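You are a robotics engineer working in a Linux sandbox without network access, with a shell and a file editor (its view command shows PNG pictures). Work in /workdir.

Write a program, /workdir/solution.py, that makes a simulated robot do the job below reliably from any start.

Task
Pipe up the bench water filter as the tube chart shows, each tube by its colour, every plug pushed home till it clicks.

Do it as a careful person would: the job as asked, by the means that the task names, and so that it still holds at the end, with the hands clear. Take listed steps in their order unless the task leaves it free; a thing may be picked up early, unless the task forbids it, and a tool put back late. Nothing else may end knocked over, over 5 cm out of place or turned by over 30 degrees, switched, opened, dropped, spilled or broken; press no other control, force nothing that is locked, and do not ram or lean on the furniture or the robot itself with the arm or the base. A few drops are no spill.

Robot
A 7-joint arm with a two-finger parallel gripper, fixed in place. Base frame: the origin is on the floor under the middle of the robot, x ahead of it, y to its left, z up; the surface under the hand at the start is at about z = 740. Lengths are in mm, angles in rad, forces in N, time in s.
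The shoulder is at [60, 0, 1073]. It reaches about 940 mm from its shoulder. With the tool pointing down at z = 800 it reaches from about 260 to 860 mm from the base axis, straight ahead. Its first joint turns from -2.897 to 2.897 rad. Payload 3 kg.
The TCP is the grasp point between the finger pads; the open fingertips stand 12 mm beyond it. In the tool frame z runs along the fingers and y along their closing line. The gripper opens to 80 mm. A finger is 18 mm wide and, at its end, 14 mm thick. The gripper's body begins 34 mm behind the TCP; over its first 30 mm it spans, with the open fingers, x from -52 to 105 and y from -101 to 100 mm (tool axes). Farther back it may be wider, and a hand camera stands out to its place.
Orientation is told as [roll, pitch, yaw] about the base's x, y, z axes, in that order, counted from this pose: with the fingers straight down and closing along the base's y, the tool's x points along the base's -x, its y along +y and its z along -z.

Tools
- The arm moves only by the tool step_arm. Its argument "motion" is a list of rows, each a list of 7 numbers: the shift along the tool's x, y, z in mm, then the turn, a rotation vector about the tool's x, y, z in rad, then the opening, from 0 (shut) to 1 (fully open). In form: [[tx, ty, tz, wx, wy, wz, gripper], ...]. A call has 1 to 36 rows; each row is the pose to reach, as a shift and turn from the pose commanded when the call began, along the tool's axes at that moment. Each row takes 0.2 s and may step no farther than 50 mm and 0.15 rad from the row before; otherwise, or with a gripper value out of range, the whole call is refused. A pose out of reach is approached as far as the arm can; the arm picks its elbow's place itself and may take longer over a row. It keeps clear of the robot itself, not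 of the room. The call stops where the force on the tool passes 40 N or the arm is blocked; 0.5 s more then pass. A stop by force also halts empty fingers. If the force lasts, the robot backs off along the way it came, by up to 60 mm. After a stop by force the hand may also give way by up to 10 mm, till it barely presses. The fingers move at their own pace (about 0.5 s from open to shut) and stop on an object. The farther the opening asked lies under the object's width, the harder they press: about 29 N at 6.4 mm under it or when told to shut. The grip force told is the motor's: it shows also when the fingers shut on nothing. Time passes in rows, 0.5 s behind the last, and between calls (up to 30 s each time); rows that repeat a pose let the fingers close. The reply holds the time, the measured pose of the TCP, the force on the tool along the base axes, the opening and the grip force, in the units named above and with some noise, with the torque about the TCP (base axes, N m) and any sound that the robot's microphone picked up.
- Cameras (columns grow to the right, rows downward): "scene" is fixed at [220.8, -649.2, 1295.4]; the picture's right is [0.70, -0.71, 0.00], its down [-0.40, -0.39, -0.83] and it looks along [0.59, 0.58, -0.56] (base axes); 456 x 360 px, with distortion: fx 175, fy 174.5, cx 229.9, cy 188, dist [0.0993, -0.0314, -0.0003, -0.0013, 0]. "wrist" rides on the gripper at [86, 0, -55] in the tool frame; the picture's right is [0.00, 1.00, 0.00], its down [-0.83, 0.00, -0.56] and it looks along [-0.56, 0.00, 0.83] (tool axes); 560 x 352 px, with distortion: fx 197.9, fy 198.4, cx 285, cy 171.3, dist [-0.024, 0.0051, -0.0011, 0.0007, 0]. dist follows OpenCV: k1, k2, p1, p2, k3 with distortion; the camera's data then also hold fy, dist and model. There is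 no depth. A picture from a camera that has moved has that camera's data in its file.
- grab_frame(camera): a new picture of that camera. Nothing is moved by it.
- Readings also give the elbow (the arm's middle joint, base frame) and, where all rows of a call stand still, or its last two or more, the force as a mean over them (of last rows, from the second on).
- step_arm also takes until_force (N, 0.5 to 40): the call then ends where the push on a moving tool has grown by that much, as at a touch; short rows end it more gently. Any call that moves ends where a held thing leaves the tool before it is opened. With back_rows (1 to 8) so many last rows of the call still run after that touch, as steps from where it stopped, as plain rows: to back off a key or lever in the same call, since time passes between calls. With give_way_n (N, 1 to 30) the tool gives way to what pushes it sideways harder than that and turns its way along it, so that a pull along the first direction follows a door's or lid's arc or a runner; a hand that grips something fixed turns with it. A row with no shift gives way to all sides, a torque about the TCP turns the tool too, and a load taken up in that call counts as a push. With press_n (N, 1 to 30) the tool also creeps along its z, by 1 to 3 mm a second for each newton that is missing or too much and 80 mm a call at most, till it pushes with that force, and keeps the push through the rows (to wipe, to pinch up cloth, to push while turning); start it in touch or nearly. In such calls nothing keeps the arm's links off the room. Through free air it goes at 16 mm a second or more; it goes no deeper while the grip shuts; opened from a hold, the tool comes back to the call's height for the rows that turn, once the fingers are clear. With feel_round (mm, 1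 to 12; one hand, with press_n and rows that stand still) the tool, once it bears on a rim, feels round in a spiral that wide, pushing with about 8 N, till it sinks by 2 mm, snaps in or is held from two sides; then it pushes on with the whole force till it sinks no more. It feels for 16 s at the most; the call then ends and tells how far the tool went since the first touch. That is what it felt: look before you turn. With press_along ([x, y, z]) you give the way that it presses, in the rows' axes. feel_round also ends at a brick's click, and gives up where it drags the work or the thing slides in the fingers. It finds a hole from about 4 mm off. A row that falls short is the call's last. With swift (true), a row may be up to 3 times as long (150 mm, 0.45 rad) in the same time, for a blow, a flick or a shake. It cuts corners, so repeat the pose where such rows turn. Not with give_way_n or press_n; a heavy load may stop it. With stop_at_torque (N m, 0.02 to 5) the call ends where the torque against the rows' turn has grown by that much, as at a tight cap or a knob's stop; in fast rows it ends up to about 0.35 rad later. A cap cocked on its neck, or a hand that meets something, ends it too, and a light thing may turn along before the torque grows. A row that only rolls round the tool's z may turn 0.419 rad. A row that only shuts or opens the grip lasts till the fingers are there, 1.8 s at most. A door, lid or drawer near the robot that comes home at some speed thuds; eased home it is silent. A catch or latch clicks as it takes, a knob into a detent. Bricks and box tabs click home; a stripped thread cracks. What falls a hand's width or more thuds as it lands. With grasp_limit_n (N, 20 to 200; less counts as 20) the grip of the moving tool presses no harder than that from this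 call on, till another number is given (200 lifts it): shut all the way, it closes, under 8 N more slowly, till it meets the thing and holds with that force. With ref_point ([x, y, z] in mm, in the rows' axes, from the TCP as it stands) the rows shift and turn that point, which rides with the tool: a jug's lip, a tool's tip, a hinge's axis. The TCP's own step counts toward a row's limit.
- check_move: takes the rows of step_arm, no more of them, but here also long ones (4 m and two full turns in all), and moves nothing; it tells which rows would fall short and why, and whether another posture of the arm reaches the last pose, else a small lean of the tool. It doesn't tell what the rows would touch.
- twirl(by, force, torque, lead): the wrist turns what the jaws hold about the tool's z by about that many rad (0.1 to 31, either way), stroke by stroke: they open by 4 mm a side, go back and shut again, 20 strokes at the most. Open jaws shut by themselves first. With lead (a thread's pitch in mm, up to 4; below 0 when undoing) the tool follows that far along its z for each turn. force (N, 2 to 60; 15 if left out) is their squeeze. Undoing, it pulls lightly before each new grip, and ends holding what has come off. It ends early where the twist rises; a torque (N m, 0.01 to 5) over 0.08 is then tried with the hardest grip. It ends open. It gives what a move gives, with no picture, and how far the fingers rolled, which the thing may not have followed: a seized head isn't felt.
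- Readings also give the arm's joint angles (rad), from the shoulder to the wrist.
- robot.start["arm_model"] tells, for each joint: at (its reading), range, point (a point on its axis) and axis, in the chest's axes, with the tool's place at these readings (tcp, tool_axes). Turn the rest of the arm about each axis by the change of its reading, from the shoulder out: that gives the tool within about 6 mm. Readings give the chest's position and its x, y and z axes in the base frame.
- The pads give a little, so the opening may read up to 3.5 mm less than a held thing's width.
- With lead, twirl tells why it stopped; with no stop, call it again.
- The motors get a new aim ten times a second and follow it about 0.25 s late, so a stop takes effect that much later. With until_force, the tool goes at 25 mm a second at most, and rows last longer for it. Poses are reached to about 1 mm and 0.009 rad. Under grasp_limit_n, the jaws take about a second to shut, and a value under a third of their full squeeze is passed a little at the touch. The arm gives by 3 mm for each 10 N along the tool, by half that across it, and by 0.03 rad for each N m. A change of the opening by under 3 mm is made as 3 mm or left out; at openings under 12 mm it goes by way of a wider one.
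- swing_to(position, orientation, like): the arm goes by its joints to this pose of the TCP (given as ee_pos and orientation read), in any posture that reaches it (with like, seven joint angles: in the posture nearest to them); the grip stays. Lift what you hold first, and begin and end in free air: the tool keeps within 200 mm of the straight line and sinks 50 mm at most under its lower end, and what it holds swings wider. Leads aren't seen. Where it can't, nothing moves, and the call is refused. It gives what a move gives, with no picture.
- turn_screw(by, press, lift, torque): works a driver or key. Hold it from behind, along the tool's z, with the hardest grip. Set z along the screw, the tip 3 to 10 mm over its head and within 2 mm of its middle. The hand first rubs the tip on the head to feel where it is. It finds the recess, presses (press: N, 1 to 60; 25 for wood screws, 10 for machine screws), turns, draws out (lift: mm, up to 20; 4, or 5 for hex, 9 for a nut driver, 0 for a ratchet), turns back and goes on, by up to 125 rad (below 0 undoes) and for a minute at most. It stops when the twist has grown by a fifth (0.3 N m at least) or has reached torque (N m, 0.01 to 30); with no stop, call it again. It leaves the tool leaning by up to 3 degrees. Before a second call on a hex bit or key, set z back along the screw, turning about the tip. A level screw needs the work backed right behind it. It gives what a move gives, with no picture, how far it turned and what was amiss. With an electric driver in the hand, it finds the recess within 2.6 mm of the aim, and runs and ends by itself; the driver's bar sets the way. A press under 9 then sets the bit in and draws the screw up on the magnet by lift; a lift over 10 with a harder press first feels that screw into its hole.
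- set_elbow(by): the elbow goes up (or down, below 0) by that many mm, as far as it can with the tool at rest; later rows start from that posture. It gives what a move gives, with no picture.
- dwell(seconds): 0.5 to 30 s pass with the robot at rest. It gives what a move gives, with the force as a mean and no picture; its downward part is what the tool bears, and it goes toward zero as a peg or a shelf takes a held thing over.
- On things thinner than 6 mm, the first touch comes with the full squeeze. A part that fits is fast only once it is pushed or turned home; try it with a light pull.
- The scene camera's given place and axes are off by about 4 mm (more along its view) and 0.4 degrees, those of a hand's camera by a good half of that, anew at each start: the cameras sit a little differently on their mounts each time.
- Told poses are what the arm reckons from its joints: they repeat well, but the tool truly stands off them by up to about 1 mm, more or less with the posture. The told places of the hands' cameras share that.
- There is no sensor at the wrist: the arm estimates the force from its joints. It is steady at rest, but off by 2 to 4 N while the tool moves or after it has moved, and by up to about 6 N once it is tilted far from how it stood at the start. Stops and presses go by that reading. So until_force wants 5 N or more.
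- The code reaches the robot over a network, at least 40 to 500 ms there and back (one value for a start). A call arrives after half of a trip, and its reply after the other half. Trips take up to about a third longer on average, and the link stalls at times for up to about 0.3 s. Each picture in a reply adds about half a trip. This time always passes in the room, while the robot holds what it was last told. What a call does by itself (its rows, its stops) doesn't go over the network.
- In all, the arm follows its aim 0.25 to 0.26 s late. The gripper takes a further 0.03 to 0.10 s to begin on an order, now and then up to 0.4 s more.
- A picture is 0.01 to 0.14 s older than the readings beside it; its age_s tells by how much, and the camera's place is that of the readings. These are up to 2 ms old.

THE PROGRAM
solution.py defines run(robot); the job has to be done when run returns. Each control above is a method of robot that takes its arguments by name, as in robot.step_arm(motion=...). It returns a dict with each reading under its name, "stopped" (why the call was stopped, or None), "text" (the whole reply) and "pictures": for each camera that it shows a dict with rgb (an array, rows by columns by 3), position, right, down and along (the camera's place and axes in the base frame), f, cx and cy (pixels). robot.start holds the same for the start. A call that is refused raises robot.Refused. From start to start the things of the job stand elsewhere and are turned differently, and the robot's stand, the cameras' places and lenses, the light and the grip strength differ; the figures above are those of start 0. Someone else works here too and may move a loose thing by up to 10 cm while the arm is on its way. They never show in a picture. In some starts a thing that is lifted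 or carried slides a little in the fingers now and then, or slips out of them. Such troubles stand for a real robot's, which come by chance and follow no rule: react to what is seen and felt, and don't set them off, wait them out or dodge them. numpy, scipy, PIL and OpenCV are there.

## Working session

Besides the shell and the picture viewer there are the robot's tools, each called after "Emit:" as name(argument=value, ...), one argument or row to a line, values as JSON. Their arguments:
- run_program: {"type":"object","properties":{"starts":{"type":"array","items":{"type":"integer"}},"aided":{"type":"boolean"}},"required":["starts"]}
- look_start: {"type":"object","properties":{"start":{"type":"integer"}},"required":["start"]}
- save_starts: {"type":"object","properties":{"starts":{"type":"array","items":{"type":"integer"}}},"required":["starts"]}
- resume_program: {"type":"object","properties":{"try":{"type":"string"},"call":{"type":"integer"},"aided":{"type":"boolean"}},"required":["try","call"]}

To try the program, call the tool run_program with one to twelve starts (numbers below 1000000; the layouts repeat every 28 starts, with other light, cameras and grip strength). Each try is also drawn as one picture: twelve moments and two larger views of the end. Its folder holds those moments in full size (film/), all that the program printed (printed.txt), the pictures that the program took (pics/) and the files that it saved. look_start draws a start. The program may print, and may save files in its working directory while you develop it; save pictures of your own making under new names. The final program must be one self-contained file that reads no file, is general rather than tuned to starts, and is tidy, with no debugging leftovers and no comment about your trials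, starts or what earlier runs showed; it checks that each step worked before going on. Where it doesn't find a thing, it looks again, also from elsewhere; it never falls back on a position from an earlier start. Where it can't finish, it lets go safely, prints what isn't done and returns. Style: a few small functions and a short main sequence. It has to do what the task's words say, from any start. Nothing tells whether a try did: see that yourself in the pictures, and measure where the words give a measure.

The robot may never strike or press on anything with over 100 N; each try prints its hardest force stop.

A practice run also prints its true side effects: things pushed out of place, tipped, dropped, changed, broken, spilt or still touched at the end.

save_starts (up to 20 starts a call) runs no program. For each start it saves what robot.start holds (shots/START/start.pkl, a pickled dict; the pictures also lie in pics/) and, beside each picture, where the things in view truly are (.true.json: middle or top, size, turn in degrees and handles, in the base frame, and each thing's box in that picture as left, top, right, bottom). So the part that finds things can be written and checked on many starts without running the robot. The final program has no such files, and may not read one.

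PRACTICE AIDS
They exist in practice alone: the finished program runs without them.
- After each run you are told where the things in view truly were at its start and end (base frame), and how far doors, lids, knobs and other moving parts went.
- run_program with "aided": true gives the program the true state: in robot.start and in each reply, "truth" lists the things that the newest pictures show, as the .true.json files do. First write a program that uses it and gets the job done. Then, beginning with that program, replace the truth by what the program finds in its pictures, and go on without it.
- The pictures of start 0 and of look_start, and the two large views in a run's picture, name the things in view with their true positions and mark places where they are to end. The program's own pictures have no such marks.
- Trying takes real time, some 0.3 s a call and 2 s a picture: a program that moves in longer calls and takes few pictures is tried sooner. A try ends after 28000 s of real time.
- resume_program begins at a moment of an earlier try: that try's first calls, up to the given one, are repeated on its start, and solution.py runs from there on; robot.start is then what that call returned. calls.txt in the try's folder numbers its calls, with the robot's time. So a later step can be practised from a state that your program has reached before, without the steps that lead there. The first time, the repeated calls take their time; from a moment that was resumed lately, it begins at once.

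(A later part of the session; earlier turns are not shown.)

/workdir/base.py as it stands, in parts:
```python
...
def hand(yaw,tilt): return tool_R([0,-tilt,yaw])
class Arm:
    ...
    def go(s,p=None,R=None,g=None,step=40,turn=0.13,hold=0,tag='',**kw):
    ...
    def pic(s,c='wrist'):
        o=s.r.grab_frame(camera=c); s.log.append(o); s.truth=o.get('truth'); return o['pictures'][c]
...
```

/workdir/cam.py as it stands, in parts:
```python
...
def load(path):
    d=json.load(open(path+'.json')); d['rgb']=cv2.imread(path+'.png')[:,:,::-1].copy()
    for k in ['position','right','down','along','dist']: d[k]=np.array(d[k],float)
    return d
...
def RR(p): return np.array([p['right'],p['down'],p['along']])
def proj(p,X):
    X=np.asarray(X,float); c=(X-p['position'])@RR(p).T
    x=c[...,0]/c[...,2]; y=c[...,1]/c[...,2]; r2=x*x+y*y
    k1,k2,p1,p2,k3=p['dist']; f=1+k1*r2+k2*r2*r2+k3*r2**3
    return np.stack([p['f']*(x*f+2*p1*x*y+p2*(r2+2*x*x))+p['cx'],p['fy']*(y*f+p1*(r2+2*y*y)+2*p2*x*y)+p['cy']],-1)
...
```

View /workdir/tmp/a.png

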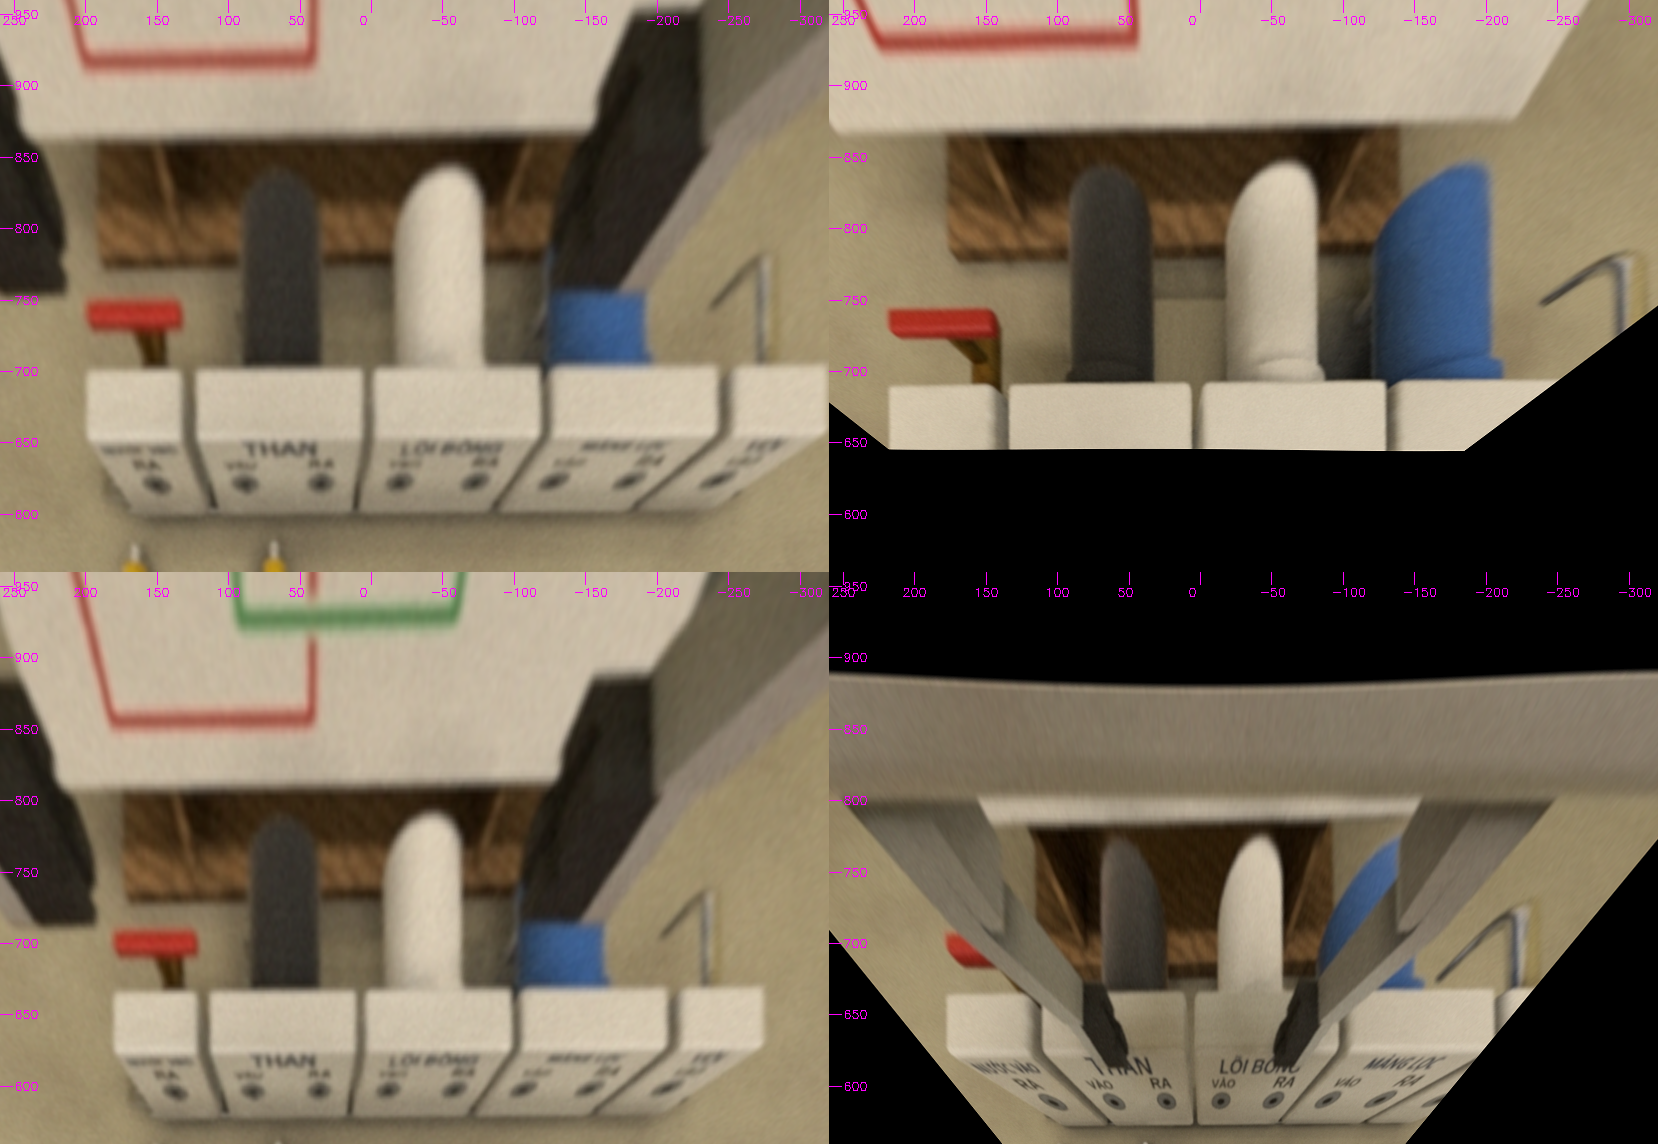

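```bash
cd /workdir; cat > t1.py <<'E'
from cam import *
import pickle
ims=[]
for s in range(0,12):
    p=pickle.load(open(f'shots/{s}/start.pkl','rb'))['pictures']['wrist']
    print(s,p['f'],p['fy'],p['cx'],p['cy'],p['dist'],p['age_s'])
    ims.append(cv2.resize(p['rgb'][205:305,150:420],None,fx=2.3,fy=2.3,interpolation=cv2.INTER_CUBIC))
cv2.imwrite('tmp/a.png',np.vstack([np.hstack(ims[i:i+3]) for i in range(0,12,3)])[:,:,::-1])
# colour samples
import json
for s in range(0,32):
    p=pickle.load(open(f'shots/{s}/start.pkl','rb'))['pictures']['wrist']
    out={}
    for t in json.load(open(f'shots/{s}/pics/000_wrist.true.json'))['things']:
        if 'plug' in t['name']:
            yaw=np.radians(t['yaw']+90); c=np.array(t['centre'])-6*np.array([np.cos(yaw),np.sin(yaw),0])
            u,v=np.round(proj(p,c)).astype(int)
            if 0<=u<560 and 0<=v<222:
                out[t['name'][0]]=p['rgb'][v,u].tolist()
    print(s,out,'med',np.median(p['rgb'][60:200,330:480].reshape(-1,3),0))
E
python3 t1.py
```

```text
0 197.9 198.4 285.0 171.3 [-0.024   0.0051 -0.0011  0.0007  0.    ] 0.11
1 197.9 198.4 285.0 171.3 [-0.024   0.0051 -0.0011  0.0007  0.    ] 0.043
2 197.9 198.4 285.0 171.3 [-0.024   0.0051 -0.0011  0.0007  0.    ] 0.128
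3 197.9 198.4 285.0 171.3 [-0.024   0.0051 -0.0011  0.0007  0.    ] 0.023
4 197.9 198.4 285.0 171.3 [-0.024   0.0051 -0.0011  0.0007  0.    ] 0.093
5 197.9 198.4 285.0 171.3 [-0.024   0.0051 -0.0011  0.0007  0.    ] 0.023
6 197.9 198.4 285.0 171.3 [-0.024   0.0051 -0.0011  0.0007  0.    ] 0.034
7 197.9 198.4 285.0 171.3 [-0.024   0.0051 -0.0011  0.0007  0.    ] 0.029
8 197.9 198.4 285.0 171.3 [-0.024   0.0051 -0.0011  0.0007  0.    ] 0.03
9 197.9 198.4 285.0 171.3 [-0.024   0.0051 -0.0011  0.0007  0.    ] 0.108
10 197.9 198.4 285.0 171.3 [-0.024   0.0051 -0.0011  0.0007  0.    ] 0.022
11 197.9 198.4 285.0 171.3 [-0.024   0.0051 -0.0011  0.0007  0.    ] 0.037
0 {'r': [157, 44, 30], 'y': [193, 149, 27], 'g': [58, 131, 64], 'b': [81, 108, 164]} med [166. 150. 115.]
1 {'r': [169, 52, 39], 'y': [206, 167, 36], 'g': [49, 123, 53]} med [163. 151. 114.]
2 {'r': [176, 57, 47], 'y': [193, 153, 30], 'g': [76, 141, 82], 'b': [66, 98, 164]} med [113. 104.  83.]
3 {'r': [147, 36, 24], 'y': [160, 126, 24], 'g': [48, 109, 48], 'b': [40, 71, 120]} med [128. 117.  85.]
4 {'r': [179, 57, 46], 'y': [216, 180, 66], 'g': [62, 142, 71], 'b': [71, 108, 176]} med [154. 145. 114.]
5 {'r': [174, 58, 50], 'y': [192, 158, 40], 'g': [61, 133, 71]} med [150. 143. 116.]
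6 {'r': [156, 48, 37], 'y': [167, 138, 33], 'g': [47, 113, 54]} med [153. 148. 121.]
7 {'r': [152, 42, 29], 'y': [165, 131, 23], 'g': [38, 86, 37]} med [160. 147. 110.]
8 {'r': [183, 59, 44], 'y': [214, 171, 42], 'g': [66, 141, 68], 'b': [52, 88, 141]} med [171. 160. 119.]
9 {'r': [157, 42, 29], 'y': [203, 160, 26], 'g': [62, 137, 68], 'b': [82, 113, 178]} med [172. 157. 124.]
10 {'r': [141, 48, 29], 'y': [188, 147, 43]} med [202. 181. 133.]
11 {'r': [141, 40, 28], 'y': [197, 159, 29], 'g': [47, 119, 53], 'b': [56, 88, 144]} med [142. 132. 100.]
12 {'r': [205, 68, 54], 'y': [239, 191, 46], 'g': [66, 151, 70], 'b': [101, 137, 195]} med [152. 136. 100.]
13 {'y': [254, 226, 65], 'g': [110, 202, 120], 'b': [63, 114, 202]} med [205. 192. 160.]
14 {'r': [159, 53, 43], 'y': [184, 142, 32], 'g': [58, 110, 55], 'b': [43, 72, 117]} med [136. 120.  86.]
15 {'r': [172, 52, 35], 'y': [251, 204, 43], 'g': [64, 153, 71], 'b': [77, 121, 195]} med [190. 177. 136.]
16 {'r': [211, 67, 53], 'y': [239, 194, 63]} med [204. 188. 143.]
17 {'y': [255, 212, 52], 'g': [72, 168, 78], 'b': [66, 114, 191]} med [183. 163. 119.]
18 {'r': [159, 39, 25], 'y': [202, 159, 41], 'g': [48, 116, 50], 'b': [50, 83, 138]} med [150. 135.  99.]
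19 {'r': [154, 37, 24], 'y': [198, 147, 17], 'g': [52, 114, 50], 'b': [53, 85, 138]} med [156. 135. 100.]
20 {'r': [177, 64, 52], 'y': [206, 166, 35], 'g': [50, 122, 53], 'b': [46, 85, 144]} med [149. 138. 104.]
21 {'r': [162, 49, 39], 'y': [184, 145, 28], 'g': [51, 126, 58]} med [152. 140. 106.]
22 {'r': [148, 41, 30], 'y': [194, 162, 52], 'g': [63, 140, 78], 'b': [46, 81, 145]} med [148. 143. 116.]
23 {'r': [177, 48, 33], 'y': [204, 159, 32]} med [172. 157. 119.]
24 {'r': [202, 68, 55], 'y': [207, 162, 38], 'g': [58, 131, 63], 'b': [48, 85, 155]} med [171. 156. 126.]
25 {'r': [239, 85, 71], 'y': [255, 203, 61], 'g': [64, 137, 61], 'b': [53, 80, 130]} med [187. 165. 127.]
26 {'y': [243, 186, 26], 'g': [69, 162, 72], 'b': [66, 110, 184]} med [190. 166. 127.]
27 {'r': [154, 51, 42], 'y': [194, 157, 42], 'g': [69, 130, 77], 'b': [52, 83, 142]} med [139. 130. 107.]
28 {'r': [180, 45, 29], 'y': [209, 156, 25], 'g': [59, 129, 58], 'b': [61, 92, 149]} med [175. 154. 113.]
29 {'r': [151, 48, 37], 'y': [182, 141, 32]} med [161. 146. 111.]
30 {'r': [156, 44, 28], 'y': [203, 159, 23], 'g': [60, 136, 61], 'b': [60, 93, 149]} med [167. 155. 116.]
31 {'r': [164, 46, 33], 'y': [197, 156, 19], 'g': [35, 79, 29], 'b': [37, 58, 93]} med [149. 136. 102.]
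```

View /workdir/tmp/a.png

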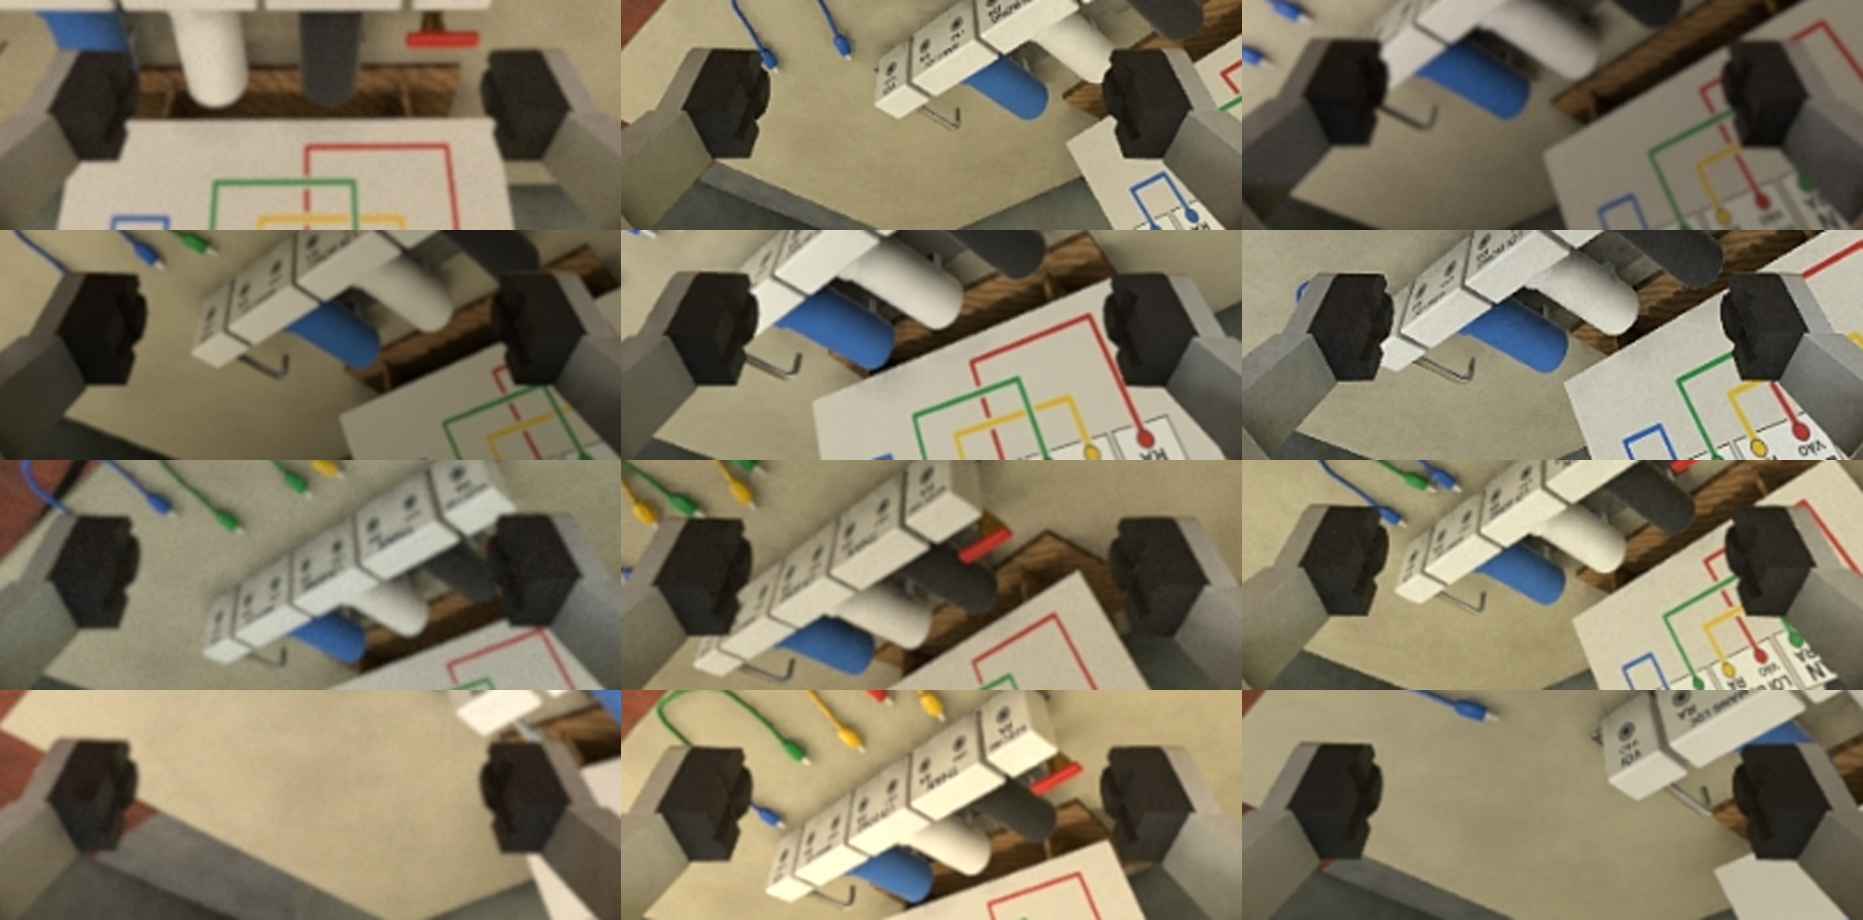

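```bash
cd /workdir; cat > vis0.py <<'E'
import numpy as np, cv2
from cam import *
TABLE=740.
PORTS=np.array([200,137.5,82.5,27.5,-27.5,-82.5,-137.5,-200])
def colour_maps(rgb):
    c=np.log(rgb.astype(np.float32)+6)
    rg=c[...,0]-c[...,1]; gb=c[...,1]-c[...,2]
    ramp=lambda v,lo,hi: np.clip((v-lo)/(hi-lo),0,1)
    return {'red':ramp(rg,.35,.95)*ramp(rg-gb,.1,.4),
            'yellow':ramp(gb,.45,1.05)*ramp(rg,-.15,0)*ramp(rg,.65,.45),
            'green':ramp(-rg,0,.5)*ramp(gb,0,.25),
            'blue':ramp(-gb,-.12,.32)*ramp(-rg,-.05,.15)}
def sample(p,img,X,vmax=1e9,fill=0):
    uv=proj(p,X).astype(np.float32)
    c=(X-p['position'])@RR(p).T
    bad=(c[...,2]<0.5*np.hypot(c[...,0],c[...,1]))|(uv[...,1]>vmax)
    uv[bad]=-9
    return cv2.remap(img,uv[...,0],uv[...,1],cv2.INTER_LINEAR,borderValue=(fill,)*4)
def coarse(p,vmax=222):
    res=5.
    xs=np.arange(-200,1100,res); ys=np.arange(-900,900,res)
    X=np.stack(np.broadcast_arrays(xs[None,:],ys[:,None],TABLE+55),-1)
    rgb=p['rgb']; cm=colour_maps(rgb)
    grey=rgb.astype(np.float32).mean(2); ref=np.percentile(grey[:int(vmax)],65)
    sat=(rgb.max(2).astype(np.float32)-rgb.min(2))/(rgb.max(2)+5.)
    dark=np.clip((0.62-grey/ref)/0.2,0,1)*np.clip((0.35-sat)/0.1,0,1)
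    white=np.clip((grey/ref-0.85)/0.3,0,1)*np.clip((0.32-sat)/0.1,0,1)
    F=[sample(p,m.astype(np.float32),X,vmax) for m in (cm['blue'],dark,white)]
    k=np.arange(-54,55)*res; best=(-1,)
    for yaw in np.radians(np.arange(-100,101,3)):
        a=k[None,:]*np.cos(yaw)+k[:,None]*np.sin(yaw); b=-k[None,:]*np.sin(yaw)+k[:,None]*np.cos(yaw)
        def box(a0,a1,b0,w):
            m=((a>a0)&(a<a1)&(abs(b-b0)<w)).astype(np.float32); return m/m.sum()
        bar=lambda b0: box(70,175,b0,20)
        s=[cv2.filter2D(F[0],-1,bar(-110)-box(0,50,-110,40)-box(70,175,-50,15)-box(70,175,-170,15),borderType=0),
           cv2.filter2D(F[1],-1,bar(110)-box(10,50,110,40)-box(70,130,170,15)/2-bar(0)/2,borderType=0),
           cv2.filter2D(F[2],-1,(bar(0)+box(15,50,0,220))/2-box(-90,-50,0,220)/2-box(75,130,0,130)/2+bar(0)*0.15,borderType=0)]
        S=np.cbrt(np.prod([np.clip(x,0.01,1) for x in s],0))
        i,j=np.unravel_index(S.argmax(),S.shape)
        if S[i,j]>best[0]: best=(S[i,j],xs[j],ys[i],yaw,[round(float(x[i,j]),2) for x in s])
    return best
E
cat > t2.py <<'E'
from vis0 import *
import pickle,time
ims=[]
for s in range(0,28):
    d=pickle.load(open(f'shots/{s}/start.pkl','rb'))['pictures']
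    t=time.time()
    r=[coarse(d['wrist'],330),coarse(d['scene'],400)]
    print(s,[(round(float(b[0]),2),int(b[1]),int(b[2]),round(np.degrees(b[3])),b[4]) for b in r],round(time.time()-t,1))
E
python3 t2.py
```

```text
0 [(0.77, 625, -45, -1, [0.47, 1.0, 0.96]), (0.96, 645, -45, 2, [0.98, 0.94, 0.97])] 1.5
1 [(0.98, 590, 450, 44, [1.0, 0.99, 0.95]), (0.93, 575, 450, 44, [1.0, 0.87, 0.92])] 1.5
2 [(0.77, 545, 340, 44, [0.93, 0.94, 0.53]), (0.74, 555, 355, 44, [0.94, 0.98, 0.45])] 1.5
3 [(0.98, 580, 445, 44, [0.99, 0.97, 0.99]), (0.96, 590, 450, 44, [0.97, 0.95, 0.96])] 1.6
4 [(0.78, 580, 315, 44, [0.94, 0.93, 0.55]), (0.85, 590, 310, 44, [0.97, 0.91, 0.69])] 1.5
5 [(0.91, 475, 350, 44, [0.96, 0.98, 0.8]), (0.94, 480, 335, 44, [0.97, 0.94, 0.89])] 1.5
6 [(0.77, 550, 415, 44, [0.87, 0.66, 0.8]), (0.85, 535, 395, 44, [0.97, 0.96, 0.67])] 1.5
7 [(0.88, 520, 385, 44, [0.76, 0.94, 0.96]), (0.68, 515, 375, 44, [0.98, 0.52, 0.63])] 1.5
8 [(0.96, 440, 385, 44, [0.98, 0.96, 0.94]), (0.95, 455, 390, 44, [0.97, 0.96, 0.91])] 1.5
9 [(0.84, 530, 370, 47, [0.92, 0.76, 0.84]), (0.97, 505, 370, 44, [1.0, 0.99, 0.93])] 1.5
10 [(0.85, 525, 380, 44, [0.83, 0.77, 0.95]), (0.94, 510, 370, 44, [1.0, 0.98, 0.87])] 1.5
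11 [(0.57, 580, 250, 41, [0.21, 0.97, 0.89]), (0.78, 560, 235, 47, [0.73, 0.81, 0.81])] 1.5
12 [(0.98, 585, 305, 44, [1.0, 0.99, 0.96]), (0.86, 605, 330, 44, [0.97, 0.76, 0.86])] 1.5
13 [(0.33, 790, 660, -67, [0.19, 0.52, 0.38]), (0.64, 570, 445, 44, [0.89, 0.69, 0.42])] 1.5
14 [(0.94, 585, 310, 44, [0.98, 0.88, 0.97]), (0.85, 590, 305, 44, [0.91, 0.74, 0.91])] 1.5
15 [(0.2, 595, 310, 44, [-0.01, 0.9, 0.83]), (0.8, 580, 295, 50, [0.84, 0.78, 0.78])] 1.5
16 [(0.87, 630, 355, 44, [0.75, 0.96, 0.91]), (0.92, 620, 360, 44, [0.95, 0.93, 0.88])] 1.5
17 [(0.34, 605, 370, 47, [0.8, 0.08, 0.6]), (0.91, 580, 380, 44, [1.0, 0.95, 0.8])] 1.5
18 [(0.67, 495, 335, 47, [0.9, 0.38, 0.87]), (0.93, 475, 335, 44, [0.98, 0.88, 0.94])] 1.5
19 [(0.87, 560, 335, 47, [0.94, 0.8, 0.88]), (0.62, 575, 350, 50, [0.88, 0.38, 0.7])] 1.5
20 [(0.93, 585, 305, 44, [1.0, 0.97, 0.85]), (0.9, 600, 325, 44, [0.96, 0.92, 0.82])] 1.5
21 [(0.9, 640, -35, -1, [0.96, 0.91, 0.83]), (0.96, 620, -55, -1, [1.0, 0.99, 0.9])] 1.5
22 [(0.92, 640, -55, -1, [0.97, 0.88, 0.92]), (0.28, 590, -65, 14, [0.65, 0.1, 0.35])] 1.5
23 [(0.81, 595, 380, 47, [0.94, 0.58, 0.96]), (0.74, 600, 380, 44, [0.92, 0.47, 0.92])] 1.6
24 [(0.96, 600, 455, 44, [0.99, 0.98, 0.92]), (0.89, 580, 445, 44, [0.97, 0.99, 0.74])] 1.6
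25 [(0.93, 515, 300, 44, [0.99, 0.95, 0.85]), (0.91, 525, 315, 44, [0.96, 0.83, 0.95])] 1.6
26 [(0.26, 735, 680, -67, [0.2, 0.35, 0.24]), (0.14, 520, 445, 44, [0.0, 0.32, 0.77])] 1.6
27 [(0.93, 555, 420, 44, [0.96, 1.0, 0.83]), (0.87, 540, 410, 44, [0.98, 0.89, 0.76])] 1.6
```

```bash
cd /workdir; (cat base.py; sed -n '/^def K/,$p' cam.py; grep -v '^from cam' vis0.py) > solution.py; cat >> solution.py <<'E'
def run(robot):
    a=Arm(robot)
    out={}
    def look(name,campos,yaw,tilt,**k):
        R=hand(yaw,tilt)
        a.go(np.array(campos)-R@[86,0,-55],R,hold=1,tag=name,**k)
        p=a.pic(); out[name]=dict(p,pose=(a.last['ee_pos'],a.last['orientation']),width=a.last['width'],truth=a.truth); return p
    az=np.clip(np.arctan2(a.p[1],a.p[0]),0,0.7)
    p=look('over',[330*np.cos(az),330*np.sin(az),1140],az,0.2)
    s,x,y,yaw,_=coarse(p); print(s,x,y,yaw); out['coarse']=(s,x,y,yaw)
    W=lambda u,v,h: np.array([x+u*np.cos(yaw)-v*np.sin(yaw),y+u*np.sin(yaw)+v*np.cos(yaw),740+h])
    look('chart',W(-60,0,340),yaw,0.4)
    look('v1',W(-260,0,190),yaw,0.35)
    look('v2',W(-190,170,170),yaw-0.6,0.3)
    look('t1',W(-240,140,260),yaw,-0.2)
    look('t2',W(-240,-140,260),yaw,-0.2)
    look('v3',W(-190,-170,170),yaw+0.6,0.3)
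    look('n1',W(-140,-90,110),yaw,0.2,g=0.35)
    look('n2',W(-140,90,110),yaw,0.2,g=0.35)
    pickle.dump(out,open('survey.pkl','wb'))
E
```

```text
(no output)
```

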